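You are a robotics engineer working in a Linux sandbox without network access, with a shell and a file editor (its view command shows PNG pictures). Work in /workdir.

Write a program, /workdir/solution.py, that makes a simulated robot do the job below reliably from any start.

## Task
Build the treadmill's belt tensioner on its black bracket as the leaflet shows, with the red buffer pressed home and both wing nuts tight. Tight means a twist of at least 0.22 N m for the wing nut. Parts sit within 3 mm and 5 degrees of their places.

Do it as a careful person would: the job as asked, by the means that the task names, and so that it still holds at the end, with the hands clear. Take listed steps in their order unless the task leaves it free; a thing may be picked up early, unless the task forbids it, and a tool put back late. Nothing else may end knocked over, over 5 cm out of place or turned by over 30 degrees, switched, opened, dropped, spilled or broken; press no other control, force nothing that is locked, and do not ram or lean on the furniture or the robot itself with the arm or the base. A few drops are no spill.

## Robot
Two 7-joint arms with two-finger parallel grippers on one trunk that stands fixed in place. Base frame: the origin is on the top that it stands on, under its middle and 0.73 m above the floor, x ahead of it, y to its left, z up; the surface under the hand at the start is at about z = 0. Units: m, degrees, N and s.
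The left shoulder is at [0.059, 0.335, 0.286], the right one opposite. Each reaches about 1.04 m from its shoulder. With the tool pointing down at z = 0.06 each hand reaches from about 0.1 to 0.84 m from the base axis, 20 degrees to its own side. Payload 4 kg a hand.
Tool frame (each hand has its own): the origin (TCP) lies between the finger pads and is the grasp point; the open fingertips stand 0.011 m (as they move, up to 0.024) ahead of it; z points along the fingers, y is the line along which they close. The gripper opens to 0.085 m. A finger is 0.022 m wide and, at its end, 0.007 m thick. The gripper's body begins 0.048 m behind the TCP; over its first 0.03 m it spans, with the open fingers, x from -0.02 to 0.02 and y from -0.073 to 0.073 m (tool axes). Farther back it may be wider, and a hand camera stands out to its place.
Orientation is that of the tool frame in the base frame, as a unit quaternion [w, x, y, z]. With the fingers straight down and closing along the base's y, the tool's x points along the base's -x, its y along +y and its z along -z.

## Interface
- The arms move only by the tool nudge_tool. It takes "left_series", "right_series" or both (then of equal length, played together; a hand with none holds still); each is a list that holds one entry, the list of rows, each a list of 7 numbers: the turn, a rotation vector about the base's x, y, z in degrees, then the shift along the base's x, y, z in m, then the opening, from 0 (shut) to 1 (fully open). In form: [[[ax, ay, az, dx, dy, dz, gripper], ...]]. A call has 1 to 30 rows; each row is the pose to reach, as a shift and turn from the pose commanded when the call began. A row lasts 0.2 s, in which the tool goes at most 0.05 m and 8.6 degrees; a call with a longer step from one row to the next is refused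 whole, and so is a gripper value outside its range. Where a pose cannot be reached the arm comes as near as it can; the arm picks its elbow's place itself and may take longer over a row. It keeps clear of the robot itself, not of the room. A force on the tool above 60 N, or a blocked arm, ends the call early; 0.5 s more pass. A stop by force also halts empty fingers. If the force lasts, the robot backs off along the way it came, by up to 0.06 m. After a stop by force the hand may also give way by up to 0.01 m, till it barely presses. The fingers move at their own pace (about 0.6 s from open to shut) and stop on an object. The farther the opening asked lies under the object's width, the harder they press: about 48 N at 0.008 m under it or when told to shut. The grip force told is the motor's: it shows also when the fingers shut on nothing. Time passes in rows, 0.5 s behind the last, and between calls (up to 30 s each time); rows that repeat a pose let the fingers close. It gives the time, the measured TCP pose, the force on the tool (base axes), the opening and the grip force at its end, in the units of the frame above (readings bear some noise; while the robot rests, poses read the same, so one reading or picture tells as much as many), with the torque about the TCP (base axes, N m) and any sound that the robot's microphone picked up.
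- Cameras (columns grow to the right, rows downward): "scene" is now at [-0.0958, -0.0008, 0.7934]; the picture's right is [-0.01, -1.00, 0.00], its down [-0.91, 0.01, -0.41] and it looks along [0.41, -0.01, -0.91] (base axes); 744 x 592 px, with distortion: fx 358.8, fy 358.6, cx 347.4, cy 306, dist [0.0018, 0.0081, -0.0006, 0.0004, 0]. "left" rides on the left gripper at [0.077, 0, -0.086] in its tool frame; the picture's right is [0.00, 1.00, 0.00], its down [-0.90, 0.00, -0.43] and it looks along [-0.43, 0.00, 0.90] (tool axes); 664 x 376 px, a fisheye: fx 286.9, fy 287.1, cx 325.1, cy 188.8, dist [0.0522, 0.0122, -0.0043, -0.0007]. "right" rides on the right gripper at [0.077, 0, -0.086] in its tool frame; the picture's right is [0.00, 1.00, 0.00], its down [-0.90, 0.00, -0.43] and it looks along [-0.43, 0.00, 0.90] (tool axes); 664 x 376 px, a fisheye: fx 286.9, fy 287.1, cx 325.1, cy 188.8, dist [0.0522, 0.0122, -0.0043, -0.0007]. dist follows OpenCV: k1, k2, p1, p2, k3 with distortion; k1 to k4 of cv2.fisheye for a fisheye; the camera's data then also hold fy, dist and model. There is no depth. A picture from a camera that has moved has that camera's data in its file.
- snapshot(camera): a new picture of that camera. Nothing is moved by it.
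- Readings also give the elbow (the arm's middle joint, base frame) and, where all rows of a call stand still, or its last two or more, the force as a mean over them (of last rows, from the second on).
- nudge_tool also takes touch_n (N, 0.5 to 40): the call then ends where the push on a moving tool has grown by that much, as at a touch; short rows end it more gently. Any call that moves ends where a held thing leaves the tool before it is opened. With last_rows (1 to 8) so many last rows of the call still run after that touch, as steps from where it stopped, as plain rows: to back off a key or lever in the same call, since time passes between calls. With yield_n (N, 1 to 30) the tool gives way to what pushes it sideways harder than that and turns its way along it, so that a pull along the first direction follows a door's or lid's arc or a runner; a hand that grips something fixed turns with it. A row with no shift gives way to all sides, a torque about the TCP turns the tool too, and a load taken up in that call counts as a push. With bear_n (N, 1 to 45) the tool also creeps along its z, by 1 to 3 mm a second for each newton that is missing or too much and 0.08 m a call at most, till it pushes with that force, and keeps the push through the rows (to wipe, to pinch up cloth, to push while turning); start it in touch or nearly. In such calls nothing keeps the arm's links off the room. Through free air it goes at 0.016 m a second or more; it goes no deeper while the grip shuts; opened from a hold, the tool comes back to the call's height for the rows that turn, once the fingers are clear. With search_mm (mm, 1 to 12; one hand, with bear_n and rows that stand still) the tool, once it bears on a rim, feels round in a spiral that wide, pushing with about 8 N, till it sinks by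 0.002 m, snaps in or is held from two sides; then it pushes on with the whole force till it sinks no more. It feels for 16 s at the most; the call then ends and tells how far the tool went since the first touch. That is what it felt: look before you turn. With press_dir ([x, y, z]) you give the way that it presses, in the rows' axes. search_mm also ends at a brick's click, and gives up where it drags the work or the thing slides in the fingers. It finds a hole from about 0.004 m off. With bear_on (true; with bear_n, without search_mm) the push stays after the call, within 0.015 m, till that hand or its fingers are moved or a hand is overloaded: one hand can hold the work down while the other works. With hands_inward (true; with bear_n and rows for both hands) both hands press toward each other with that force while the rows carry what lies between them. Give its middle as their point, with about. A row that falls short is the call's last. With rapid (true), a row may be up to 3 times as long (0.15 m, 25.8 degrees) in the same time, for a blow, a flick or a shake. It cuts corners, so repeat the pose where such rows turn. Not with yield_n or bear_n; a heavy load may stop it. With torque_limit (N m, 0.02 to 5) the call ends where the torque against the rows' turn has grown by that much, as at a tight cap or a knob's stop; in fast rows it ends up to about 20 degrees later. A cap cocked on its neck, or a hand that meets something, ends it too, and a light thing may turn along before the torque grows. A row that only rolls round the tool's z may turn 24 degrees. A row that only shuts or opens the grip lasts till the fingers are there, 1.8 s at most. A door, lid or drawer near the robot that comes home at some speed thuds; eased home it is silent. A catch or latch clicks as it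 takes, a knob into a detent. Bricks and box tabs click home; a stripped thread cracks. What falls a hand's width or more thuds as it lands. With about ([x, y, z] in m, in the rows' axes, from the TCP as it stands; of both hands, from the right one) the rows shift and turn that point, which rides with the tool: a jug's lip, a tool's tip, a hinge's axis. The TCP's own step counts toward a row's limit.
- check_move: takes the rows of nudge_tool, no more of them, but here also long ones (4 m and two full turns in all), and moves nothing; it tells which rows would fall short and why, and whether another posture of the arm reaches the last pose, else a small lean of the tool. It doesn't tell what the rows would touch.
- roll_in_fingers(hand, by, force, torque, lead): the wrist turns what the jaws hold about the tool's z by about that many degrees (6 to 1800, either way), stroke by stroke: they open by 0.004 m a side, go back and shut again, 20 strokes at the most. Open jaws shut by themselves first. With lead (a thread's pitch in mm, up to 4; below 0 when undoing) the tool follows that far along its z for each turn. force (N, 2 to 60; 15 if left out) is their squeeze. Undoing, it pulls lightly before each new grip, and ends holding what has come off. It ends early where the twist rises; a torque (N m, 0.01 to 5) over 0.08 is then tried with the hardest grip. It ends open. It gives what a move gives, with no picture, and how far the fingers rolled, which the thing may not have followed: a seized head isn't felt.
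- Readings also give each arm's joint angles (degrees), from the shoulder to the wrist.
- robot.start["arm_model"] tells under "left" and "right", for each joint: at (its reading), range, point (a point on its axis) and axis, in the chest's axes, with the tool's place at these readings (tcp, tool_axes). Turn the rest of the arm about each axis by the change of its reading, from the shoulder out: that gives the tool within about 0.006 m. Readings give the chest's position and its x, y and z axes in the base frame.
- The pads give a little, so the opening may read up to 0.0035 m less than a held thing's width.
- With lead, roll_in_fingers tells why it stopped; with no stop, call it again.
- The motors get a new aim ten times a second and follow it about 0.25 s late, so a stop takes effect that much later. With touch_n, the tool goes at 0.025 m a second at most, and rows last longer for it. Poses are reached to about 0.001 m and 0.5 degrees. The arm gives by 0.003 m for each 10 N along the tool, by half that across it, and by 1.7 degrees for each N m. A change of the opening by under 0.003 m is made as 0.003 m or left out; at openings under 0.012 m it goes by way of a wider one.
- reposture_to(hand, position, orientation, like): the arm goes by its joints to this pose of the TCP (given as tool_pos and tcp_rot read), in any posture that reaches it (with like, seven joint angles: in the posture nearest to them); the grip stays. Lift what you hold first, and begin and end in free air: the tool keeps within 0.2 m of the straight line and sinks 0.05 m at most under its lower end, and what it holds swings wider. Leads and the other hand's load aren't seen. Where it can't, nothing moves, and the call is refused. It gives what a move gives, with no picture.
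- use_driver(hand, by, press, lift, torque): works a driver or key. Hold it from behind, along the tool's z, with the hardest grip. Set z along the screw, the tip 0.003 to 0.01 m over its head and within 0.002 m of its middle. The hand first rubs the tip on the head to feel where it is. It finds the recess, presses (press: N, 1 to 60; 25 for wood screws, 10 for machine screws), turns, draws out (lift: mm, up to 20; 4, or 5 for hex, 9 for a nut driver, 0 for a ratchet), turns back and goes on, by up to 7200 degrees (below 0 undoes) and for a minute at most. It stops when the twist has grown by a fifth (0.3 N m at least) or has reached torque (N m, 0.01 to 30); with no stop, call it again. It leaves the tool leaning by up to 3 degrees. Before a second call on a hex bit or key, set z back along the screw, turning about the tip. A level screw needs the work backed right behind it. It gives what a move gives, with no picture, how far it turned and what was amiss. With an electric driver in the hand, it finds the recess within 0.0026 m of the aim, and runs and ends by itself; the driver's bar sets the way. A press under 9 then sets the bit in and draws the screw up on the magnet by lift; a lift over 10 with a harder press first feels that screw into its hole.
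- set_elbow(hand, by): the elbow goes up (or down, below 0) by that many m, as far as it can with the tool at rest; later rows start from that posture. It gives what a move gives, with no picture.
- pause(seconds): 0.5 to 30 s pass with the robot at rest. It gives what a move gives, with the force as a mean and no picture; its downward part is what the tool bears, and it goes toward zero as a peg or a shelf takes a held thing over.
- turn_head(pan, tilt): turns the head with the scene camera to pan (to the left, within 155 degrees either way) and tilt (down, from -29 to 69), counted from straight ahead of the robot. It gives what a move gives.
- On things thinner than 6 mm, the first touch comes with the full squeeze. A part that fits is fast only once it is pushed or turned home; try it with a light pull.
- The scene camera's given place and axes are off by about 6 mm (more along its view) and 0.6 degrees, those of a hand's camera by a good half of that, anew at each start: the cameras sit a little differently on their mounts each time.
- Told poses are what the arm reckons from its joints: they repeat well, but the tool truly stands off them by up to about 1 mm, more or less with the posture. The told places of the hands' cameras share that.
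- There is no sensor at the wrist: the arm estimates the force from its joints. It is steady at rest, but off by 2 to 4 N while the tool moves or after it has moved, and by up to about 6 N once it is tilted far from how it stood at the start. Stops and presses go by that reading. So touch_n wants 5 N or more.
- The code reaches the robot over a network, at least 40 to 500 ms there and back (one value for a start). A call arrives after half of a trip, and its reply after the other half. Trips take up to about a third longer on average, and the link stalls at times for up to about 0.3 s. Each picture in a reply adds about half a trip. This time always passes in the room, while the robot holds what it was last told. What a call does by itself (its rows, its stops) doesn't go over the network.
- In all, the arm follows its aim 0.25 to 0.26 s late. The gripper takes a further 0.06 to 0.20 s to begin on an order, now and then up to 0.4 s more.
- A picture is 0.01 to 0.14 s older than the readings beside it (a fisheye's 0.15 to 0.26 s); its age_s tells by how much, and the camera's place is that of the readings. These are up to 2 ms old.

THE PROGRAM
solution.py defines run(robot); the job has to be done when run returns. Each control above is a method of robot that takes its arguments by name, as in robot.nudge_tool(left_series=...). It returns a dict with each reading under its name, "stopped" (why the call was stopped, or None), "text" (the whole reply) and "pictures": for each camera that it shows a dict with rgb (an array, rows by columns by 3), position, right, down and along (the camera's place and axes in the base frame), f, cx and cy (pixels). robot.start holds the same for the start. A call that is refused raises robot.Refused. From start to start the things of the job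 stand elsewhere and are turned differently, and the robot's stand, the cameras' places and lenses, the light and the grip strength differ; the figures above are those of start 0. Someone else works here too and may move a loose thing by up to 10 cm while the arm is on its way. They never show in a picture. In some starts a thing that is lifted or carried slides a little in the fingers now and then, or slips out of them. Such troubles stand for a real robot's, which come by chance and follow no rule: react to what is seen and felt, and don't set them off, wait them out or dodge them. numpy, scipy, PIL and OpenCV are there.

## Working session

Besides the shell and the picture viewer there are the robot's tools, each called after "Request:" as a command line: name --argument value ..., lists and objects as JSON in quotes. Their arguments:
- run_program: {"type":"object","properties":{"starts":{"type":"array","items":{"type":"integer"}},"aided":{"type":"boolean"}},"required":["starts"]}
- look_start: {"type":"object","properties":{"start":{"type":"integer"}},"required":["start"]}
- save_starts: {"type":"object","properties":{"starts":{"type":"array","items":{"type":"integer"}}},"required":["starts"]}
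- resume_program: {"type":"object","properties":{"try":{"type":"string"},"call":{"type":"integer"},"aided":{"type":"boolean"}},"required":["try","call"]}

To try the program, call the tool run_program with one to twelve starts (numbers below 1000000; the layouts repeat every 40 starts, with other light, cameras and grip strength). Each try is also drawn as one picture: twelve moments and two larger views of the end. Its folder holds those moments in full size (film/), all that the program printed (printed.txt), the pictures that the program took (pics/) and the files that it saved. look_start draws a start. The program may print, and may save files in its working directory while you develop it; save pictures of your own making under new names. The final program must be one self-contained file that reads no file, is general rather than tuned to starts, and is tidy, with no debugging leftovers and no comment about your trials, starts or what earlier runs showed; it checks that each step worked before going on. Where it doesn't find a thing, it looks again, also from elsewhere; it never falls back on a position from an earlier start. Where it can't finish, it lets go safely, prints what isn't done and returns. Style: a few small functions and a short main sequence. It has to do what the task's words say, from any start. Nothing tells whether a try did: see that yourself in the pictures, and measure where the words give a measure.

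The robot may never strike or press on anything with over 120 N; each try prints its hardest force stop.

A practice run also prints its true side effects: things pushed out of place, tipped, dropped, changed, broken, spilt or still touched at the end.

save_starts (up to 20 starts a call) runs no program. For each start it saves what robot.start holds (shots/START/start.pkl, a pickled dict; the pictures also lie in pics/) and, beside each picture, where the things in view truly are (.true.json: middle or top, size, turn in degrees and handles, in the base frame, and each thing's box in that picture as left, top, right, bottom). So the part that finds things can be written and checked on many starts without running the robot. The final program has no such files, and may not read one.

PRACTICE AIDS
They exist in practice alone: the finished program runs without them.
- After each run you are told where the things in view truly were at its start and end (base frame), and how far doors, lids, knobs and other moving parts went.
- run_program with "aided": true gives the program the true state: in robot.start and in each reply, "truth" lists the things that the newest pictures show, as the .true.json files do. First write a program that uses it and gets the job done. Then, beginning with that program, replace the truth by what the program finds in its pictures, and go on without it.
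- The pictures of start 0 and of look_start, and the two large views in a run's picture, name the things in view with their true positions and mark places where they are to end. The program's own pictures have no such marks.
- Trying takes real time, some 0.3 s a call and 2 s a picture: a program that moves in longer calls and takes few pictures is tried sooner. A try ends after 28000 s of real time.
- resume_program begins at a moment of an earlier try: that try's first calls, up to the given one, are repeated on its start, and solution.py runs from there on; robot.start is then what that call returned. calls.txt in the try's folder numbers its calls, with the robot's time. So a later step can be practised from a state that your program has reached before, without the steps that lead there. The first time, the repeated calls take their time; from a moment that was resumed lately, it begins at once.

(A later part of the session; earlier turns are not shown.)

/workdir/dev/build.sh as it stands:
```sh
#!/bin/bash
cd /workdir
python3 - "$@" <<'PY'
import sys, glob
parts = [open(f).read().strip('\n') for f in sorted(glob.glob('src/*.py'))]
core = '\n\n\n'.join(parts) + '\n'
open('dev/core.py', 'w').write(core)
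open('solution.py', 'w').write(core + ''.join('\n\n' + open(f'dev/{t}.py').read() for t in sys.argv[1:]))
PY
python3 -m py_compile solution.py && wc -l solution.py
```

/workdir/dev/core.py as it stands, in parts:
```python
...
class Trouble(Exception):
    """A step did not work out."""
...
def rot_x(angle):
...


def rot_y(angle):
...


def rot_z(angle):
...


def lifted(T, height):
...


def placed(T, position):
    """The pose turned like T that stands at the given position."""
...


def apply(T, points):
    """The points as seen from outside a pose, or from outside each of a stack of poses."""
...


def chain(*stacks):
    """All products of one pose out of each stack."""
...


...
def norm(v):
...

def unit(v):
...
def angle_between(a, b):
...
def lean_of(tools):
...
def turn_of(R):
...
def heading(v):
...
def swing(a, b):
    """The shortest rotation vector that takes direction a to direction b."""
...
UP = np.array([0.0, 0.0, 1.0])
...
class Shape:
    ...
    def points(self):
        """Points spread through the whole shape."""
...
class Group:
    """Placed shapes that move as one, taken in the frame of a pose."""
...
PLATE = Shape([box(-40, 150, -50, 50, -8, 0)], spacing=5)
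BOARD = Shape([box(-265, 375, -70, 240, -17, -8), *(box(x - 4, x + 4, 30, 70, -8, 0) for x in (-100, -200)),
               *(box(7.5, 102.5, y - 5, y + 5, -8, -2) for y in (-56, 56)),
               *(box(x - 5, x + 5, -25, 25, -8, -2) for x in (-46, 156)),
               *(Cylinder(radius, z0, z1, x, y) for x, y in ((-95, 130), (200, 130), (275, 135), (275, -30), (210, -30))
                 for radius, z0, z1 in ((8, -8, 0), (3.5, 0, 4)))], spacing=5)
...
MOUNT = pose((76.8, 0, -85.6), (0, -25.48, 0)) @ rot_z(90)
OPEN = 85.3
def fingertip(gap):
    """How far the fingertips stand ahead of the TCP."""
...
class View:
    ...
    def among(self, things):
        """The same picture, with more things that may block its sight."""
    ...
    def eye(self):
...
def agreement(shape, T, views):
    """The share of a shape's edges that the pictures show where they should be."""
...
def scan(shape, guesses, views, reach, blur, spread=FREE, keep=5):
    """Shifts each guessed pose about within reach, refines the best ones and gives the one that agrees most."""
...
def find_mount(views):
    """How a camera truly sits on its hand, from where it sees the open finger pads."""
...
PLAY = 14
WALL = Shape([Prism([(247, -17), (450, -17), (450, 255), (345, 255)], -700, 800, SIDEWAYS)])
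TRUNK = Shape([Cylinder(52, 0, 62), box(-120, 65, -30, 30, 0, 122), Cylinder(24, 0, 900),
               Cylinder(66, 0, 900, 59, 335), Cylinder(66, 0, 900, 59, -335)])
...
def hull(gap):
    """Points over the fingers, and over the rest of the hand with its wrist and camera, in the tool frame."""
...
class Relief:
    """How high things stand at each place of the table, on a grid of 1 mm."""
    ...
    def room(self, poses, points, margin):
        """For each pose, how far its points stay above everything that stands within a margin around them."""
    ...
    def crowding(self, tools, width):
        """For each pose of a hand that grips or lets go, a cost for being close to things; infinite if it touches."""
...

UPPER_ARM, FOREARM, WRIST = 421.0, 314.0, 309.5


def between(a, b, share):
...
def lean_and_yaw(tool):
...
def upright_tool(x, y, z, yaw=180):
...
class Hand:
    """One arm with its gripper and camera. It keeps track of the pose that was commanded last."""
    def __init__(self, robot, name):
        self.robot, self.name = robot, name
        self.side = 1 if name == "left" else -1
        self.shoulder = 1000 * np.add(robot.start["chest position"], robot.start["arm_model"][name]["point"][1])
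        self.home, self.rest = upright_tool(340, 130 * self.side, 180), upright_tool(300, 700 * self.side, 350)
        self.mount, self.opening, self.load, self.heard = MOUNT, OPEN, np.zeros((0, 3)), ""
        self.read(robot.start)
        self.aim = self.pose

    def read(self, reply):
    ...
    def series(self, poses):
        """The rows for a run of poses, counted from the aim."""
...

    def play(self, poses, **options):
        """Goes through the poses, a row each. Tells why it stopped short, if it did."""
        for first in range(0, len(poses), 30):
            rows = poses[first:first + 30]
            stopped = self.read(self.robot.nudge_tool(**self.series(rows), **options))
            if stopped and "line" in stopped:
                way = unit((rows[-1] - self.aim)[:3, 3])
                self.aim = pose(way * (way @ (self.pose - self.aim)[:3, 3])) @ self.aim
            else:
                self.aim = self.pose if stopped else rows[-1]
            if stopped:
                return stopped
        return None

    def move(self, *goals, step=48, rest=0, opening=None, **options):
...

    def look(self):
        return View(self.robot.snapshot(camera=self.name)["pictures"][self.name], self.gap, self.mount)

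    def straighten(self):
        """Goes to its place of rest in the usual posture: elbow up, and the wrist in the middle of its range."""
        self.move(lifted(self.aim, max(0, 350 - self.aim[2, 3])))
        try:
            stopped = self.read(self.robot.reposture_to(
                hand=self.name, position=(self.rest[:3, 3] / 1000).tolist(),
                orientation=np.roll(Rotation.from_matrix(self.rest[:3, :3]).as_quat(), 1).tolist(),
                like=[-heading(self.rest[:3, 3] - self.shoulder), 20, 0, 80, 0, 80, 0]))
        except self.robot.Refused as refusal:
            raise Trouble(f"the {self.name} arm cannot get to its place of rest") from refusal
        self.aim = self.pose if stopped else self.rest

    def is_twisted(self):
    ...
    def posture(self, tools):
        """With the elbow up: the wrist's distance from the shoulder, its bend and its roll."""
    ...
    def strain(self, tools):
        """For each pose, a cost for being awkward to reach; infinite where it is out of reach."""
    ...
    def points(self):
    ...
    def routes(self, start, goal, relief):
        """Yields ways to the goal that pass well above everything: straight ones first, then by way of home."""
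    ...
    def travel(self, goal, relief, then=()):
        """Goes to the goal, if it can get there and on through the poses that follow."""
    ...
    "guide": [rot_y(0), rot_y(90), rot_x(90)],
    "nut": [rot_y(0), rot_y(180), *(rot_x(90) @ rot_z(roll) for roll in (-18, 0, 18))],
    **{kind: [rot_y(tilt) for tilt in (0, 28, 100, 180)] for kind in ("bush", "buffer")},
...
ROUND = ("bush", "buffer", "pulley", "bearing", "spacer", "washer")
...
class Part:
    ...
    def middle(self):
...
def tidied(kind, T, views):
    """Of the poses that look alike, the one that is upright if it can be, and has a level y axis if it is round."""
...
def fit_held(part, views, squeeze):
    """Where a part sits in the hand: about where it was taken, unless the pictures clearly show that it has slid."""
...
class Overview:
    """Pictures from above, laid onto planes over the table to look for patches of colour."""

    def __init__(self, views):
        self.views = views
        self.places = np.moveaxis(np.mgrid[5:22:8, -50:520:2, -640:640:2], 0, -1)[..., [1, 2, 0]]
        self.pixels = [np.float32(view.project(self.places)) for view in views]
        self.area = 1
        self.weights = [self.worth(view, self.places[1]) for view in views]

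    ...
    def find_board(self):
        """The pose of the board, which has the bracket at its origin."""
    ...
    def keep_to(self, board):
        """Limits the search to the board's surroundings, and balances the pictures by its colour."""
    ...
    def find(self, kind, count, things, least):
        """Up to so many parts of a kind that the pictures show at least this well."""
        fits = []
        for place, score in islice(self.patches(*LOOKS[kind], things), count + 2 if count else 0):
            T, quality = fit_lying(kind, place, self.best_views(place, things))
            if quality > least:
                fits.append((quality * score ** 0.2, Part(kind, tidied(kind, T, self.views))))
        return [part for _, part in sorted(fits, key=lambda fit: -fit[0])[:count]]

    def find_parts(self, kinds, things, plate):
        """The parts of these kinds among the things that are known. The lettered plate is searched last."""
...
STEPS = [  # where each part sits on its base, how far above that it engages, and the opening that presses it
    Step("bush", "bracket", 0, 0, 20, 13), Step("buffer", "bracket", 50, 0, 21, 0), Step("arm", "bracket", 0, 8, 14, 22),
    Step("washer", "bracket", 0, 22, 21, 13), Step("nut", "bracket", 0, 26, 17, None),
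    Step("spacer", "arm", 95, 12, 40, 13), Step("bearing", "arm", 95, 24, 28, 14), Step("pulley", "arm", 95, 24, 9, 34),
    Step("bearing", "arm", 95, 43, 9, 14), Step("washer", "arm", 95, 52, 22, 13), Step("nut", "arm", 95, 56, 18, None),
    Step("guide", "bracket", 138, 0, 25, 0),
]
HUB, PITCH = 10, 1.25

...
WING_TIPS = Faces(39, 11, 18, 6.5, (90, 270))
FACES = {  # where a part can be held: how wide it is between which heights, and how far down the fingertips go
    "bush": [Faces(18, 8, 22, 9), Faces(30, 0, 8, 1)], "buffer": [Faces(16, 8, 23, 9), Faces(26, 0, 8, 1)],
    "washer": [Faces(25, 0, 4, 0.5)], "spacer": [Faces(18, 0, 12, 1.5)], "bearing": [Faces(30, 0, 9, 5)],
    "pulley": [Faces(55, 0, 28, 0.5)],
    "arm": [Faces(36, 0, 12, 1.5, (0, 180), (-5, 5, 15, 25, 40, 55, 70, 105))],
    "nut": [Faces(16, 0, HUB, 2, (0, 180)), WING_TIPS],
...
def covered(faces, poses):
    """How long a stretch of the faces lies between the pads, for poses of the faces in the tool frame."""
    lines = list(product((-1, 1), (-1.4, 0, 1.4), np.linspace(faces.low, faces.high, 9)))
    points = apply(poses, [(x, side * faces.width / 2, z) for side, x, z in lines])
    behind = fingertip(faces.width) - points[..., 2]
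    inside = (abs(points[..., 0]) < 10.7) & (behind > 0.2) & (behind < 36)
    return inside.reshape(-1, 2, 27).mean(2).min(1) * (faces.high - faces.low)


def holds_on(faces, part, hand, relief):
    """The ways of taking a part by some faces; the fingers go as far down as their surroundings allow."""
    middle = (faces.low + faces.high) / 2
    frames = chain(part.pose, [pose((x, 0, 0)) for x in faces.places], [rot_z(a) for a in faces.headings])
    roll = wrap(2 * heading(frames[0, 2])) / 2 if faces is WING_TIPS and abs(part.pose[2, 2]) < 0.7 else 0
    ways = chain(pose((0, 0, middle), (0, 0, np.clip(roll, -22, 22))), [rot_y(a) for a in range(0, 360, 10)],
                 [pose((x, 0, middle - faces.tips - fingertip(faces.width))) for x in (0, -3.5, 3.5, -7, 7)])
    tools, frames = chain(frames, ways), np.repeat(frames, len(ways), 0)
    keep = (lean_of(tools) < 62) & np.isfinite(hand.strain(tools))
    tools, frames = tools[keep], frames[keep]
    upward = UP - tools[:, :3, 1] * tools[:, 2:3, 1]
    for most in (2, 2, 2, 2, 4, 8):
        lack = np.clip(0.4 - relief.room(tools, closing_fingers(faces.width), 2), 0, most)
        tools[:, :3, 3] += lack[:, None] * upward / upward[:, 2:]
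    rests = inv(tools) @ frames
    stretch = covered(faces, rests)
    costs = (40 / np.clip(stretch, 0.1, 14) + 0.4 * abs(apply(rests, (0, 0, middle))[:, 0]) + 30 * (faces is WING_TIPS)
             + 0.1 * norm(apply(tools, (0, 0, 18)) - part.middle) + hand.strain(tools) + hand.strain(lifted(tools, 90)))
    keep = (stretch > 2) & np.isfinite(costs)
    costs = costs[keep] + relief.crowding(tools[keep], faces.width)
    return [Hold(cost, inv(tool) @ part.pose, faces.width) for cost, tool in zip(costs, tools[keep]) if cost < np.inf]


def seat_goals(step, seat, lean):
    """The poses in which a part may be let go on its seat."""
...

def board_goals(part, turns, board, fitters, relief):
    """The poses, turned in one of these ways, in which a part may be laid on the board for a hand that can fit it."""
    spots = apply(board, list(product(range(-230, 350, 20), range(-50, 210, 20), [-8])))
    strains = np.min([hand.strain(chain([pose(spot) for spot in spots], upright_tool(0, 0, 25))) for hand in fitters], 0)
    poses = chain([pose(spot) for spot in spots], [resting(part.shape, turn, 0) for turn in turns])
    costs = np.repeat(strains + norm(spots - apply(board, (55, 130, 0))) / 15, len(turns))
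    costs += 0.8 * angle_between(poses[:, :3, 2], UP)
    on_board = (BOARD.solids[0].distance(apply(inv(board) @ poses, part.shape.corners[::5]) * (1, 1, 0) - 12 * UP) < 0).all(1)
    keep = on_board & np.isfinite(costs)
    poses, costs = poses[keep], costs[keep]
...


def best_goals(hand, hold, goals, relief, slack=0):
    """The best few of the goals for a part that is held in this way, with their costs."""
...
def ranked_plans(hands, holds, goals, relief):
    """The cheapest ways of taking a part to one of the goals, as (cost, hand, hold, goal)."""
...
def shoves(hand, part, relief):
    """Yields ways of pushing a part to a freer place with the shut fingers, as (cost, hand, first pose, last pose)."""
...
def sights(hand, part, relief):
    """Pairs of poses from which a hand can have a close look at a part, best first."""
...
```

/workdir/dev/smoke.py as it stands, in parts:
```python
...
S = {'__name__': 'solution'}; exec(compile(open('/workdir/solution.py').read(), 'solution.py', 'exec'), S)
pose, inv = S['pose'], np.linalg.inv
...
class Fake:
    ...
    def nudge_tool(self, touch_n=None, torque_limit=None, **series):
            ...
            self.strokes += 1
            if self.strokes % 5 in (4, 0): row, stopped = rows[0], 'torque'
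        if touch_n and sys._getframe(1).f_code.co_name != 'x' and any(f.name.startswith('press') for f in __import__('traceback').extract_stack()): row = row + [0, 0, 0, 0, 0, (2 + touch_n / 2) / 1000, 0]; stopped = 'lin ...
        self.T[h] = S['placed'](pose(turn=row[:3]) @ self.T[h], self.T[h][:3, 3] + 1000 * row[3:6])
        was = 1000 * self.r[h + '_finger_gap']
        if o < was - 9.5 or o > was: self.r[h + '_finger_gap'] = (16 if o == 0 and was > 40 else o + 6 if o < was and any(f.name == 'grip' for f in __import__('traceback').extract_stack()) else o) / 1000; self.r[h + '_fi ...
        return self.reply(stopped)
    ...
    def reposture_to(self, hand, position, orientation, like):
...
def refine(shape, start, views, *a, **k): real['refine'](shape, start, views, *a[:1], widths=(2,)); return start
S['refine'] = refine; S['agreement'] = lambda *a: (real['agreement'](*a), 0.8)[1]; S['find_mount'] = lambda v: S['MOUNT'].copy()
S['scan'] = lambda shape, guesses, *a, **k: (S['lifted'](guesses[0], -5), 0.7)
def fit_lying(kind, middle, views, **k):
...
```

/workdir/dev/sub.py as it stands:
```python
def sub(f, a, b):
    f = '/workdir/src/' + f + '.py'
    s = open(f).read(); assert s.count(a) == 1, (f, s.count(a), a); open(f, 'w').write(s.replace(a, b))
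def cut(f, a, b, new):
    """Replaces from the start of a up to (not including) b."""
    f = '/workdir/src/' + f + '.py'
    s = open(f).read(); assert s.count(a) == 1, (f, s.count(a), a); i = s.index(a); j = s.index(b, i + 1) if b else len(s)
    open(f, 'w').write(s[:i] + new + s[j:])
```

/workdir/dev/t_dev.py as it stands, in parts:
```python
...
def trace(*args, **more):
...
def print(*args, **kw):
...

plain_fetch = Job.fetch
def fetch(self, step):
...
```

```bash
cd /workdir && rm src/j_job.py && cat > src/j_table.py <<'E'
# ------------------------------------------------------------------------------------------------ table

SURVEY = [(370, 450, 0), (370, 120, 0), (210, 120, 15), (240, 520, 15)]


class Missing(Trouble):
    """A part is not where it was thought to be."""


class Job:
    """What is known of the table, and the two hands that work on it."""

    def __init__(self, robot):
        self.hands = [Hand(robot, "right"), Hand(robot, "left")]
        self.ground, self.board = Relief([(TRUNK, np.eye(4))]), None
        self.loose, self.fitted, self.views, self.misses, self.surveys = [], [], [], [], 0

    def things(self, but=None):
        return [part for part in self.fitted + self.loose if part is not but]

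    def steps_left(self):
        return STEPS[len(self.fitted[1:]):]

    def relief(self, but=None):
        return Relief(self.things(but), self.ground)

    def base(self, step):
        return next(part for part in self.fitted if part.kind == step.base)

    def seat(self, step):
        return self.base(step).pose @ pose((step.x, 0, step.z))

    def misses_of(self, part):
        """How often a part was not found, or not caught, at the place where this one lies."""
        return sum(kind == part.kind and norm(place - part.middle) < 15 for kind, place in self.misses)

    def park(self, hand):
        if not np.allclose(hand.aim, hand.rest) and (hand.is_twisted() or not hand.travel(hand.rest, self.relief())):
            hand.straighten()

    def use(self, hand):
        """Makes room for a hand, and sees to it that its arm is in the usual posture."""
        for other in self.hands:
            if other is not hand:
                self.park(other)
        if hand.is_twisted():
            hand.straighten()

    def sweep(self, hand):
        """Pictures of one hand's side of the table, from other places than the last time."""
        self.use(hand)
        hand.opening, shift = OPEN, [(0, 0, 0), (-30, -50, 0), (-15, 60, 0)][self.surveys % 3]
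        poses = [upright_tool(x, hand.side * y, 275) @ rot_y(-lean) for x, y, lean in np.add(SURVEY, shift)]
        views = [hand.look() for T in poses if hand.travel(T, self.relief())]
        hand.mount = find_mount(views) if hand.mount is MOUNT else hand.mount
        for view in views:
            view.mount = hand.mount
        return views

    def survey(self):
        """Looks over the table for the parts that are still needed."""
        self.views = [view for hand in self.hands for view in self.sweep(hand)]
        self.surveys += 1
        overview = Overview(self.views, self.misses_of)
        if self.board is None:
            self.board = overview.find_board()
            self.ground = Relief([(shape, self.board) for shape in (BOARD, PLATE, WALL)], self.ground)
            self.fitted = [Part("bracket", self.board)]
        overview.keep_to(self.board)
        kinds = [step.kind for step in self.steps_left()]
        self.loose = overview.find_parts(kinds, [(TRUNK, np.eye(4)), *self.fitted], (PLATE, self.board))
        trace("survey", self.board, *(f"{p.kind} {np.round(p.middle)}" for p in self.loose))

    def goal_sets(self, part, step, seat_too=True):
        """Yields where a part may go next, the best kind of place first."""
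        seat, relief = self.seat(step), self.relief(but=part)
        above = chain(pose(seat[:3, 3]), [upright_tool(0, 0, 25, yaw) for yaw in (120, 180, 240)])
        fitters = [hand for hand in self.hands if hand.strain(above).min() < np.inf] or self.hands
        if seat_too:
            yield seat_goals(step, seat, 16)
        yield board_goals(part, upright_turns(part), self.board, fitters, relief)
        if seat_too and part.kind not in ("buffer", "arm", "guide"):
            yield seat_goals(step, seat, 56)
        yield board_goals(part, lying_turns(part), self.board, fitters, relief)

    def plans(self, part, step, favourite):
        """Yields ways of bringing a part nearer to its seat, best first."""
        relief = self.relief()
        holds = {hand: [hold for faces in FACES[part.kind] for hold in holds_on(faces, part, hand, relief)]
                 for hand in self.hands}
        hands = {hand: 0 if hand is favourite else 8 for hand in self.hands}
        for goals in self.goal_sets(part, step):
            yield from ranked_plans(hands, holds, goals, self.relief(but=part))[:18:3]

    def approach(self, options, part):
        """Brings an empty hand to the first of some (hand, poses) that it can go through."""
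        relief = self.relief(but=part)
        for hand, (first, *then) in options:
            self.use(hand)
            if norm(turn_of(first @ inv(hand.aim))) < 25 and norm((first - hand.aim)[:2, 3]) < 25:
                if not hand.move(first, step=10, rest=1):
                    return hand, then
            elif hand.travel(first, relief, then):
                return hand, then
        raise Trouble(f"the {part.kind} cannot be reached on its seat")
E
cat > src/k_take.py <<'E'
# --------------------------------------------------------------------------------------- taking parts up

def inspect(job, hand, part):
    """Has a close look at a loose part, to know just how it lies. Tells whether the hand got there."""
    job.use(hand)
    hand.opening, relief = OPEN, job.relief()
    for first, second in sights(hand, part, relief)[:12:2]:
        if hand.travel(first, relief, [second]):
            views = [hand.look()]
            hand.move(second, rest=2)
            views = [view.among(job.things(but=part)) for view in (*views, hand.look())]
            level = max(11, apply(part.pose, part.shape.corners)[:, 2].min() - 6)
            T, quality = fit_lying(part.kind, part.middle, views, level=level)
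            trace("inspect", hand.name, part.kind, part.pose, T, quality)
            if quality < (0.58 if job.misses_of(part) < 2 else 0.45):
                raise Missing(f"the {part.kind} is no longer where it was")
            part.pose = tidied(part.kind, T, views + job.views)
            return True
    return False


def shove(job, part):
    """Pushes a part a little way with the shut fingers, to where there is more room for taking it."""
    ways = [way for hand in job.hands for way in shoves(hand, part, job.relief(but=part)) if way[0] < np.inf]
    for _, hand, first, last in sorted(ways, key=lambda way: way[0])[:12:2]:
        job.use(hand)
        hand.opening = 0
        if hand.travel(lifted(first, 2 * part.shape.radius), job.relief(), [first, last]):
            trace("shove", hand.name, first, last)
            if not hand.move(first, step=4, touch_n=9):
                hand.move(last, step=4, touch_n=12)
            way = (hand.aim - first)[:3, 3] * (1, 1, 0)
            part.pose = pose(way - 4 * unit(way)) @ part.pose
            back = pose(-3 * unit(way)) @ hand.aim
            hand.move(back, lifted(back, 2 * part.shape.radius), step=10)
            return


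def grip(job, hand, part, hold):
    """Looks once more from just above a part, takes it and lifts it."""
    views = [hand.look().among(job.things(but=part))]
    T = refine(part.shape, part.pose, views, (2, 2, 0.01, 0.01, 0.01, 2))
    trace("before grip", (T - part.pose)[:3, 3], agreement(part.shape, T, views))
    if agreement(part.shape, T, views) < 0.4:
        raise Missing(f"the {part.kind} is no longer where it was")
    part.pose, tool = T, T @ inv(hold.grip)
    hand.move(placed(tool, (*tool[:2, 3], hand.aim[2, 3])))
    hand.move(lifted(tool, -2.2 if hold.width == WING_TIPS.width else -0.5), step=4, touch_n=9)
    trace("down", (hand.pose - tool)[:3, 3], hand.force)
    if hand.height_over(tool) < 2:
        hand.move(opening=hold.width - (5 if part.kind == "buffer" else 9), rest=2)
        hand.heard = ""
        trace("grip", hand.gap, hand.force, hand.is_holding, (hand.pose - tool)[:3, 3])
        part.grip = inv(lifted(tool, hand.height_over(tool))) @ part.pose
        if hand.is_holding and -6 < hand.gap - hold.width < 3 and not hand.move(lifted(hand.aim, 25), step=10):
            hand.load = apply(part.grip, part.shape.points)
            return
    hand.let_go(hold.width)
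    raise Trouble(f"the fingers did not get hold of the {part.kind}")


def pick_up(job, part, step, favourite):
    """Takes a part in the best way that can be carried through. Gives the hand and its hold, if there is one."""
    for cost, hand, hold, goal in job.plans(part, step, favourite):
        job.use(hand)
        hand.opening = min(hold.width + PLAY, OPEN)
        tool = part.pose @ inv(hold.grip)
        onward = next(hand.routes(tool, goal @ inv(hold.grip), job.relief(but=part)), None)
        clear = apply(part.pose, part.shape.corners)[:, 2].max() - apply(tool, hull(hold.width)[0])[:, 2].min()
        if onward and hand.travel(lifted(tool, clear + 8), job.relief(), [tool, *onward]):
            trace("plan", hand.name, cost, hold.width, "lean", lean_of(tool), "then", lean_of(goal @ inv(hold.grip)), goal)
            grip(job, hand, part, hold)
            return hand, hold
    return None


def fetch(job, step):
    """Finds a part for a step and takes it up; one that gives trouble is pushed elsewhere for the next try."""
    parts = [part for part in job.loose if part.kind == step.kind]
    if not parts:
        raise Missing(f"no {step.kind} is to be seen")
    part = min(parts, key=lambda part: (job.misses_of(part), norm(part.middle - job.seat(step)[:3, 3])))
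    active = max(job.hands, key=lambda hand: norm((hand.aim - hand.rest)[:3, 3]))
    likely = [hand for _, hand, _, _ in islice(job.plans(part, step, active), 1)]
    try:
        looker = next((hand for hand in likely + job.hands if inspect(job, hand, part)), None)
        taken = job.misses_of(part) % 3 < 2 and pick_up(job, part, step, looker)
    except Trouble:
        job.misses.append((part.kind, part.middle))
        raise
    if not taken:
        job.misses.append((part.kind, part.middle))
        shove(job, part)
        raise Trouble(f"the {step.kind} could not be taken as it lay")
    return part, *taken
E
cat > src/l_place.py <<'E'
# ------------------------------------------------------------------------------------------ placing parts

PECKS = [np.zeros(2)] + [apply(rot_z(angle), (radius, 0, 0))[:2]
                         for radius, step in ((0.9, 60), (1.8, 30)) for angle in range(0, 360, step)]


def locate(job, step, views, held):
    """Finds just where the base of a step stands now, with the round parts on it. Gives how it has moved."""
    base = job.base(step)
    members = [base] + [part for done, part in zip(STEPS, job.fitted[1:]) if done.base == step.base and done.kind in ROUND]
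    group = Group(members + [(PLATE, base.pose)] * (base.kind == "bracket"), base.pose)
    views = [view.among(part for part in job.things(but=held) if part not in members) for view in views]
    T = refine(group, base.pose, views, (3, 3, 0.3, 0.01, 0.01, 1.5), (7, 5, 4, 3, 2, 2, 1.5, 1.5))
    trace("base", inv(base.pose) @ T, agreement(group, T, views))
    moved = T @ inv(base.pose)
    for part in members:
        part.pose = moved @ part.pose
    return moved


def hover(job, hand, part, hold, goal, step):
    """Brings a held part over a goal, and looks how it is held and where its seat is. Gives the goal as seen."""
    relief, views = job.relief(but=part), []
    tool = goal @ inv(part.grip)
    over = lifted(tool, 26 - relief.room([goal], part.shape.points, 2)[0])
    for shift in ((-50, 0, 0), (0, 50, 0), (0, -50, 0), (0, 0, 0)) if step else ():
        if hand.travel(lifted(pose(tool[:3, :3] @ shift * (1, 1, 0)) @ over, 25), relief, [over, tool]):
            views.append(hand.look())
            break
    if not hand.travel(over, relief, [tool]):
        return None
    views.append(hand.look())
    if not hand.is_holding:
        raise Missing(f"the {part.kind} has slipped out of the fingers")
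    part.grip = fit_held(part, views, hand.gap / hold.width)
    hand.load = apply(part.grip, part.shape.points)
    if step:
        goal = locate(job, step, [view.among([(part.shape, view.tool @ part.grip)]) for view in views], part) @ goal
    return goal


def insert(hand, part, tool, engaged):
    """Lowers a held part onto its pin, and feels round till the hand gets below a height. Tells whether it did."""
    hand.move(lifted(tool, (hand.aim - tool)[2, 3] - 21), step=10, rest=1)
    for shift in PECKS:
        target = pose((*shift, -1)) @ tool
        if shift.any():
            hand.move(lifted(target, (hand.aim - target)[2, 3] + 2.5), rest=1)
        hand.move(target, step=2, touch_n=7)
        trace("peck", shift, (hand.pose - tool)[:3, 3], hand.force, hand.gap, engaged - tool[2, 3])
        if hand.pose[2, 3] < engaged:
            part.pose = hand.pose @ part.grip
            if hand.height_over(tool) > 2 and part.kind != "nut":
                hand.move(lifted(target, max(hand.height_over(tool) - 13, -8)), step=1.5, touch_n=26)
                trace("push", (hand.pose - tool)[:3, 3], hand.force, hand.gap)
            return True
    hand.move(lifted(hand.aim, 10), step=10)
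    return False


def lay_down(hand, part, tool):
    hand.move(lifted(tool, 5), step=10, rest=1)
    hand.move(lifted(tool, 0.5), step=1.5, touch_n=6)
    trace("laid", (hand.pose - tool)[:3, 3], hand.force)
    part.pose = hand.pose @ part.grip


def bring_over(job, hand, part, hold, step, seat_too):
    """Brings a held part over the best goal that the hand can get to. Gives that goal, and the set it is from."""
    relief = job.relief(but=part)
    for goals in job.goal_sets(part, step, seat_too):
        for _, goal in best_goals(hand, hold._replace(grip=part.grip), goals, relief, slack=2.2):
            goal = hover(job, hand, part, hold, goal, step if goals.on_seat else None)
            if goal is not None:
                return goal, goals
    raise Trouble(f"there is nowhere to put the {part.kind}")


def deliver(job, hand, part, hold, step):
    """Puts a held part on its pin, or else on the board, to be taken anew. Tells whether it is on its pin."""
    for attempt in range(6):
        goal, goals = bring_over(job, hand, part, hold, step, seat_too=attempt < 3)
        tool = goal @ inv(part.grip)
        is_crowded = job.relief(but=part).crowding(lifted(tool, 3.5)[None], hold.width)[0] == np.inf
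        if is_crowded or lean_of(tool) > goals.lean + 5:
            continue
        engaged = (tool + job.seat(step) - goal)[2, 3] + step.entry - (1.2 if part.kind == "bearing" else 2.5)
        if not goals.on_seat:
            lay_down(hand, part, tool)
        elif not insert(hand, part, tool, engaged):
            continue
        hand.let_go(hold.width, 12 if part.kind == "arm" else 16 + 2 * part.shape.middle[2])
        return goals.on_seat
    raise Trouble(f"the {part.kind} does not go where it should")
E
cat > src/m_fasten.py <<'E'
# ------------------------------------------------------------------------------------ pressing and turning

STIFFNESS = 3.3
PUSHES = [(0, 0.8), (25, 0.8), (38, 1.8), (50, 2.4)]  # a force, and the height under which a part is then at home


def press_poses(job, last, part, step, turn):
    """Ways (hand, poses) of setting the fingertips on a part at its seat, on both sides of its pin; best first."""
    seat, relief = job.seat(step), job.relief(but=part)
    top = 12 if part.kind == "arm" else 2 * part.shape.middle[2]
    yaws = lean_and_yaw(last.aim)[1] + np.arange(0, 360, 15)
    tools = chain(pose(seat[:3, 3]), [upright_tool(0, 0, top + fingertip(step.straddle), yaw) for yaw in yaws])
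    crowded = relief.room(tools, hull(step.straddle)[1], 7) < 3
    options = []
    for hand in job.hands:
        detours = abs(angle_between(tools[:, :3, 0], last.aim[:3, 0]) - turn) / 2 if hand is last else 60
        costs = 100 * crowded + hand.strain(tools) + detours
        options += [(costs[k], hand, tools[k]) for k in np.argsort(costs)[:3] if costs[k] < np.inf]
    above = max(part.pose[2, 3] - seat[2, 3], 0) + 12
    return [(hand, (lifted(T, above), T)) for _, hand, T in sorted(options, key=lambda option: option[0])]


def bear_down(hand, tool, force):
    """Pushes down with about this force for as long as that gains ground. Gives the height left over a pose."""
    gain, high = np.inf, hand.height_over(tool)
    while force and gain > 1 and high > -2.5:
        hand.move(lifted(tool, high - force / STIFFNESS), step=2, rest=1)
        gain, high = high - hand.height_over(tool), hand.height_over(tool)
    return high


def press(job, last, part, step, again):
    """Presses a part home, as told by the height of the fingertips, or by the snap of the buffer."""
    hand, (tool,) = job.approach(press_poses(job, last, part, step, 90 * again), part)
    hand.move(opening=step.straddle, rest=1)
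    if hand.gap > step.straddle + 4:
        part.pose = lifted(part.pose, 15)
        hand.let_go(hand.gap, 15)
        raise Trouble(f"the {part.kind} sits too high on its pin")
    hand.move(lifted(tool, -4), step=2, touch_n=9)
    if again:
        hand.move(*[pose((*shift, hand.height_over(tool) - 4)) @ tool for shift in PECKS[::-1]], step=1)
    for force, limit in PUSHES:
        high = bear_down(hand, tool, force)
        trace("press", force, high, hand.force, hand.gap, hand.heard)
        has_snapped = part.kind == "buffer" and "snap" in last.heard + hand.heard
        is_gone = not has_snapped and high < (-1.2 if part.kind == "buffer" else -2.5)
        is_home = has_snapped or high < limit and force >= {"arm": 38, "buffer": 50}.get(part.kind, 0)
        if is_gone or is_home:
            break
    hand.move(lifted(tool, high + 3), step=3)
    hand.let_go(step.straddle, 8)
    if is_gone:
        raise Missing(f"the {part.kind} is not on its pin")
    part.pose = lifted(job.seat(step), 0 if is_home else high)
    if not is_home:
        raise Trouble(f"the {part.kind} sticks on its pin")


def stroke_poses(job, last, nut, seat):
    """Ways (hand, poses) of turning a wing nut by half a turn, best first."""
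    relief, options = job.relief(but=nut), []
    for hand, off in product(job.hands, (0, -22, 22, -44, 44)):
        yaw = heading(seat[:3, 3] - hand.shoulder) + 270 + off
        tools = chain(upright_tool(*seat[:3, 3] + (2 + fingertip(16)) * UP, yaw), [rot_z(a) for a in range(0, 181, 30)])
        cost = hand.strain(tools).mean() + 20 * (hand is not last) + 100 * (relief.room(tools, hull(48)[1], 14).min() < 0)
        options.append((cost, hand, (lifted(tools[3], 30), *tools[::3])))
    return [(hand, poses) for cost, hand, poses in sorted(options, key=lambda option: option[0]) if cost < np.inf]


def find_wings(job, hand, nut, start):
    """Looks from above which way the wings of a nut on its thread point."""
    hand.move(lifted(start @ rot_z(90), 30), opening=48, rest=2)
    guesses = [nut.pose @ rot_z(yaw) for yaw in range(0, 180, 10)]
    views = [hand.look().among(job.things(but=nut))]
    T, quality = scan(nut.shape, guesses, views, (2, 2, 0), 1, (1.5, 1.5, 0.5, 0.5, 0.5, 20))
    trace("nut", inv(nut.pose) @ T, quality)
    if quality > 0.45:
        nut.pose = placed(rot_z(heading(T[:3, 0])), nut.pose[:3, 3])


def screw(hand, start, angle, height):
    """Turns a wing nut by its hub, half a turn at a stroke, till it has withstood the twist twice running.

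    Gives whether it has, and how high it still stands by the turns that were made.
    """
    def at(angle, height):
        return lifted(start @ rot_z(angle), max(height, -0.5))

    hand.move(at(angle, 30))
    hand.move(at(angle, height), step=4, touch_n=9)
    stops = 0
    for _ in range(22):
        hand.move(opening=0, rest=2)
        if abs(hand.gap - 16) > 3.5:
            break
        goals = [at(a, height - 0.7 - (a - angle) / 360 * PITCH) for a in np.linspace(angle, 180, 3)[1:]]
        stopped = hand.move(*goals, torque_limit=TWIST)
        turned_by = (lean_and_yaw(start)[1] - lean_and_yaw(hand.aim)[1] - angle + 90) % 360 - 90
        trace("stroke", angle, turned_by, hand.gap, hand.force, hand.torque, (hand.pose - start)[:3, 3], height, str(stopped)[:60], hand.heard)
        stops = 0 if not stopped else stops + 1 if turned_by < 30 else 1
        angle, height = angle + turned_by, height - turned_by / 360 * PITCH
        if stops == 2:
            break
        hand.move(opening=48, rest=2)
        if angle > 160:
            angle -= 180
            hand.move(at(angle + 90, height), at(angle, height))
    return stops == 2, height


def tighten(job, last, nut, step, again):
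    """Screws a wing nut down till it is tight, and checks by the count of turns that it has come to its seat."""
    seat = job.seat(step)
    height = np.clip(nut.pose[2, 3] - seat[2, 3], 0, step.entry - HUB)
    nut.pose = placed(nut.pose, lifted(seat, height)[:3, 3]) @ rot_z(60 * again)
    hand, (start, *_) = job.approach(stroke_poses(job, last, nut, seat), nut)
    find_wings(job, hand, nut, start)
    is_tight, height = screw(hand, start, (lean_and_yaw(start)[1] - heading(nut.pose[:3, 0]) + 20) % 180 - 20, height)
    is_gone = hand.gap < 11
    hand.let_go(48 - PLAY)
    if is_gone:
        raise Missing("the wing nut is not on its thread")
    nut.pose = placed(nut.pose, lifted(seat, max(height, 0))[:3, 3])
    find_wings(job, hand, nut, start)
    if not is_tight or height > 2.5:
        raise Trouble("the wing nut is not tight on its seat")


def fasten(job, hand, part, step):
    """Presses or screws a part home, which is on its pin and is never pulled off again. Tells whether it is home."""
    for attempt in range(4):
        try:
            (tighten if step.kind == "nut" else press)(job, hand, part, step, again=attempt > 0)
        except Missing:
            raise
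        except Trouble as trouble:
            print(f"{step.kind}: {trouble}")
        else:
            job.loose.remove(part)
            job.fitted.append(part)
            trace("FITTED", step.kind)
            return True
    return False
E
cat > src/n_main.py <<'E'
# ------------------------------------------------------------------------------------------ the assembly

def install(job, step):
    """Does one step of the leaflet, with further tries where something goes wrong. Tells whether it is done."""
    is_lost = False
    for _ in range(12):
        try:
            if is_lost or job.board is None:
                job.survey()
            is_lost = False
            part, hand, hold = fetch(job, step)
            if deliver(job, hand, part, hold, step):
                return fasten(job, hand, part, step)
        except Trouble as trouble:
            print(f"{step.kind}: {trouble}")
            is_lost = isinstance(trouble, Missing) or any(len(hand.load) for hand in job.hands)
            for hand in job.hands:
                hand.set_down()
    return False


def run(robot):
    job = Job(robot)
    try:
        for hand in job.hands:
            hand.straighten()
        for step in STEPS:
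            if not install(job, step):
                break
        for hand in job.hands:
            job.park(hand)
    except Trouble as trouble:
        print(trouble)
    if job.steps_left():
        print("Not done:", ", ".join(step.kind for step in job.steps_left()))
E
cat > /tmp/p.py <<'E'
from sub import *
sub('g_hand', '''    def look(self):
''', '''    def height_over(self, T):
        return self.pose[2, 3] - T[2, 3]

    def let_go(self, width, rise=30):
        self.move(opening=width + PLAY, rest=1)
        self.load = NOTHING
        self.move(lifted(self.aim, rise), step=15)

    def set_down(self):
        """Lowers what it still holds till that touches something, and lets go of it there."""
        if len(self.load) and self.is_holding:
            self.move(lifted(self.aim, -apply(self.aim, self.load)[:, 2].min()), step=4, touch_n=7)
            self.let_go(self.gap)
        self.load = NOTHING

    def look(self):
''')
sub('g_hand', 'MOUNT, OPEN, np.zeros((0, 3)), ""', 'MOUNT, OPEN, NOTHING, ""')
sub('g_hand', 'UPPER_ARM, FOREARM, WRIST = 421.0, 314.0, 309.5\n', 'UPPER_ARM, FOREARM, WRIST = 421.0, 314.0, 309.5\nNOTHING = np.zeros((0, 3))\n')
sub('g_hand', '''    def play(self, poses, **options):''', '''    def order(self, control, **arguments):
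        """Has the robot do something. Tells why it stopped short, if it did."""
        try:
            return self.read(control(**arguments))
        except self.robot.Refused as refusal:
            raise Trouble(f"the {self.name} arm cannot do as asked: {refusal}") from refusal

    def play(self, poses, **options):''')
sub('g_hand', 'stopped = self.read(self.robot.nudge_tool(**self.series(rows), **options))', 'stopped = self.order(self.robot.nudge_tool, **self.series(rows), **options)')
cut('g_hand', '''        try:
            stopped = self.read(self.robot.reposture_to(''', '        self.aim = self.pose if stopped else self.rest', '''        stopped = self.order(self.robot.reposture_to, hand=self.name, position=(self.rest[:3, 3] / 1000).tolist(),
                             orientation=np.roll(Rotation.from_matrix(self.rest[:3, :3]).as_quat(), 1).tolist(),
                             like=[-heading(self.rest[:3, 3] - self.shoulder), 20, 0, 80, 0, 80, 0])
''')
sub('h_find', '"nut": [rot_y(0), rot_y(180), *(', '"nut": [rot_y(0), rot_y(180), rot_x(123), *(')
sub('h_find', '''    def __init__(self, views):
        self.views = views
''', '''    def __init__(self, views, misses_of):
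        self.views, self.misses_of = views, misses_of
''')
sub('h_find', '''                fits.append((quality * score ** 0.2, Part(kind, tidied(kind, T, self.views))))
''', '''                part = Part(kind, tidied(kind, T, self.views))
                fits.append((quality * score ** 0.2 * 0.85 ** self.misses_of(part), part))
''')
sub('i_plan', 'HUB, PITCH = 10, 1.25', 'HUB, PITCH, TWIST = 10, 1.25, 0.42')
sub('i_plan', 'inside = (abs(points[..., 0]) < 10.7) & (behind > 0.2) & (behind < 36)', 'inside = (abs(points[..., 0]) < 10.7) & (behind > 0.2) & (behind > abs(points[..., 0]) - 8.5) & (behind < 36)')
sub('i_plan', '''    keep = (lean_of(tools) < 62) & np.isfinite(hand.strain(tools))
''', '''    is_low = faces is WING_TIPS and abs(part.pose[2, 2]) < 0.3
    keep = (lean_of(tools) < (13 if is_low else 62)) & np.isfinite(hand.strain(tools))
''')
sub('i_plan', '''def board_goals(''', '''def upright_turns(part):
    """The ways in which a part may be set down so that it stands; a small one that lay may drop the last bit."""
    righting = swing(part.pose[:3, 2], UP)
    tilts = (0, 14, 27) if norm(righting) > 45 and part.kind != "guide" else (0,)
    yaws = [rot_z(yaw) for yaw in range(0, 360, 30)]
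    return chain(yaws, [pose(turn=righting - tilt * unit(righting)) for tilt in tilts], part.pose)


def lying_turns(part):
    """The ways in which a part may be laid on its side, so that a hand can stand it up from there."""
    on_side = rot_x(90) if part.kind in ("arm", "nut") else rot_y(90)
    lying = part.pose if abs(part.pose[2, 2]) < 0.5 else on_side
    return [rot_z(way - heading(lying[:3, 2])) @ lying for way in (60, 90, 120, -60, -90, -120)]


def board_goals(''')
E
dev/py /tmp/p.py
python3 - <<'E'
s=open('/workdir/dev/t_dev.py').read()
i=s.index('plain_fetch = Job.fetch')
s=s[:i]+'''plain_fetch = fetch
def fetch(job, step):
    trace('fetch', step.kind, board=job.board, loose=[(p.kind, p.pose) for p in job.loose], fitted=[(p.kind, p.pose) for p in job.fitted])
    return plain_fetch(job, step)
'''
open('/workdir/dev/t_dev.py','w').write(s)
s=open('/workdir/dev/smoke.py').read()
s=s.replace("row = row + [0, 0, 0, 0, 0, (2 + touch_n / 2) / 1000, 0]; stopped = 'line'","row = row + [0, 0, 0, 0, 0, 0.004, 0]; stopped = 'line'")
s=s.replace("        self.T[h] = S['placed']","        if any(f.name == 'bear_down' for f in __import__('traceback').extract_stack()): row = row * [0, 0, 0, 0, 0, 0, 1]; stopped = 'x'\n        self.T[h] = S['placed']")
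s=s.replace("S['lifted'](guesses[0], -5)","guesses[0]").replace("self.strokes % 5 in (4, 0)","self.strokes % 13 in (12, 0)")
open('/workdir/dev/smoke.py','w').write(s)
E
cat dev/py; dev/build.sh t_log t_dev; export OMP_NUM_THREADS=1; (dev/py smoke.py 63 2>&1 | tail -5)
```

```text
#!/bin/bash
cd /workdir/dev; PYTHONPATH=$PYTHONPATH:/workdir/dev exec python3 "$@"
1593 solution.py
286 nut: the wing nut is not on its thread
393 nut: the wing nut is not on its thread
1358 Not done: nut, spacer, bearing, pulley, bearing, washer, nut, guide
fitted 4
```

```bash
cd /workdir && sed -i 's/(16 if o == 0 and was > 40 else/(16 if o == 0 and (was > 40 or abs(was - 16) < .01) and any(f.name == "screw" for f in __import__("traceback").extract_stack()) else/' dev/smoke.py && export OMP_NUM_THREADS=1; (dev/py smoke.py 63 2>&1 | tail -5) ; cat dev/e5.py; python3 - <<'E'
import json,glob
print(open('/workdir/shots/2/pics/'+sorted(__import__('os').listdir('/workdir/shots/2/pics'))[0]).read()[:100] if 0 else '')
E
cat dev/truth.py
```

```text
fitted 12
from data import *
def setup(run):
    d=dataset(run)
    class R: start=calls(run)[0][2]
    job=Job(R); job.board=d['board']; job.ground=Relief([(s,job.board) for s in (BOARD,PLATE,WALL)],job.ground); job.fitted=[Part('bracket',job.board)]
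    f=f'/tmp/loose_{run}.pkl'
    if os.path.exists(f): L=pickle.load(open(f,'rb'))
    else:
        L=[]
        for k,c,vs in d['close']:
            if k!='bracket':
                T,q=fit_lying(k,c,vs); L.append((k,tidied(k,T,vs+d['survey'])))
        pickle.dump(L,open(f,'wb'))
    job.loose=[Part(k,T) for k,T in L]
    return job
def upto(job,n):
    for step in STEPS[:n]:
        part=min((p for p in job.loose if p.kind==step.kind),key=lambda p:norm(p.middle-job.seat(step)[:3,3]))
        part.pose=job.seat(step); job.loose.remove(part); job.fitted.append(part)
    step=STEPS[n]
    return step,min((p for p in job.loose if p.kind==step.kind),key=lambda p:norm(p.middle-job.seat(step)[:3,3]))
if __name__=='__main__':
  for a in sys.argv[1:]:
    st,n=a.split(':'); job=setup(f'014_start{st}'); step,part=upto(job,int(n))
    print(a,'board',show(job.board),'part',part.kind,show(part.pose))
    relief=job.relief()
    holds={h:[x for f in FACES[part.kind] for x in holds_on(f,part,h,relief)] for h in job.hands}
    for h in holds: 
        print(h.name,len(holds[h]),[(round(x.cost),x.width,round(lean_of(part.pose@inv(x.grip))),round(lean_of(inv(x.grip)))) for x in sorted(holds[h],key=lambda x:lean_of(inv(x.grip)))[:8]])
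    for goals in job.goal_sets(part,step):
        P=ranked_plans({h:0 for h in job.hands},holds,goals,job.relief(but=part))
        print(len(goals.poses),len(P),[(round(c),h.name[0],round(lean_of(part.pose@inv(x.grip))),round(lean_of(g@inv(x.grip)))) for c,h,x,g in P[:4]])

import json, numpy as np
def things(i):
    out=[]
    for c in ('scene','left','right'):
        for th in json.load(open(f'/workdir/shots/{i}/pics/000_{c}.true.json'))['things']:
            if not any(o['name']==th['name'] and np.allclose(o['centre'],th['centre'],atol=0.002) for o in out): out.append(th)
    return out
```

```bash
cd /workdir && cat > dev/t_only.py <<'E'
STEPS[:] = [STEPS[-1], STEPS[4], STEPS[4]] + [s for s in STEPS[:-1] if s.kind != 'nut']
class Done(Exception): pass
plain_pick = pick_up
def pick_up(job, part, step, favourite):
    if part.kind == 'nut' and part.pose[2, 2] > 0.95:
        job.loose.remove(part); job.fitted.append(part); trace('FITTED upright'); raise Done
    return plain_pick(job, part, step, favourite)
plain_install = install
def install(job, step):
    if len(job.fitted) > 3: return False
    try: return plain_install(job, step)
    except Done: return True
E
dev/build.sh t_log t_dev t_only; export OMP_NUM_THREADS=1; (dev/py smoke.py 54 2>&1 | tail -5)
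```

```text
1607 solution.py
146 Not done: bush, buffer, arm, washer, spacer, bearing, pulley, bearing, washer
fitted 3
```

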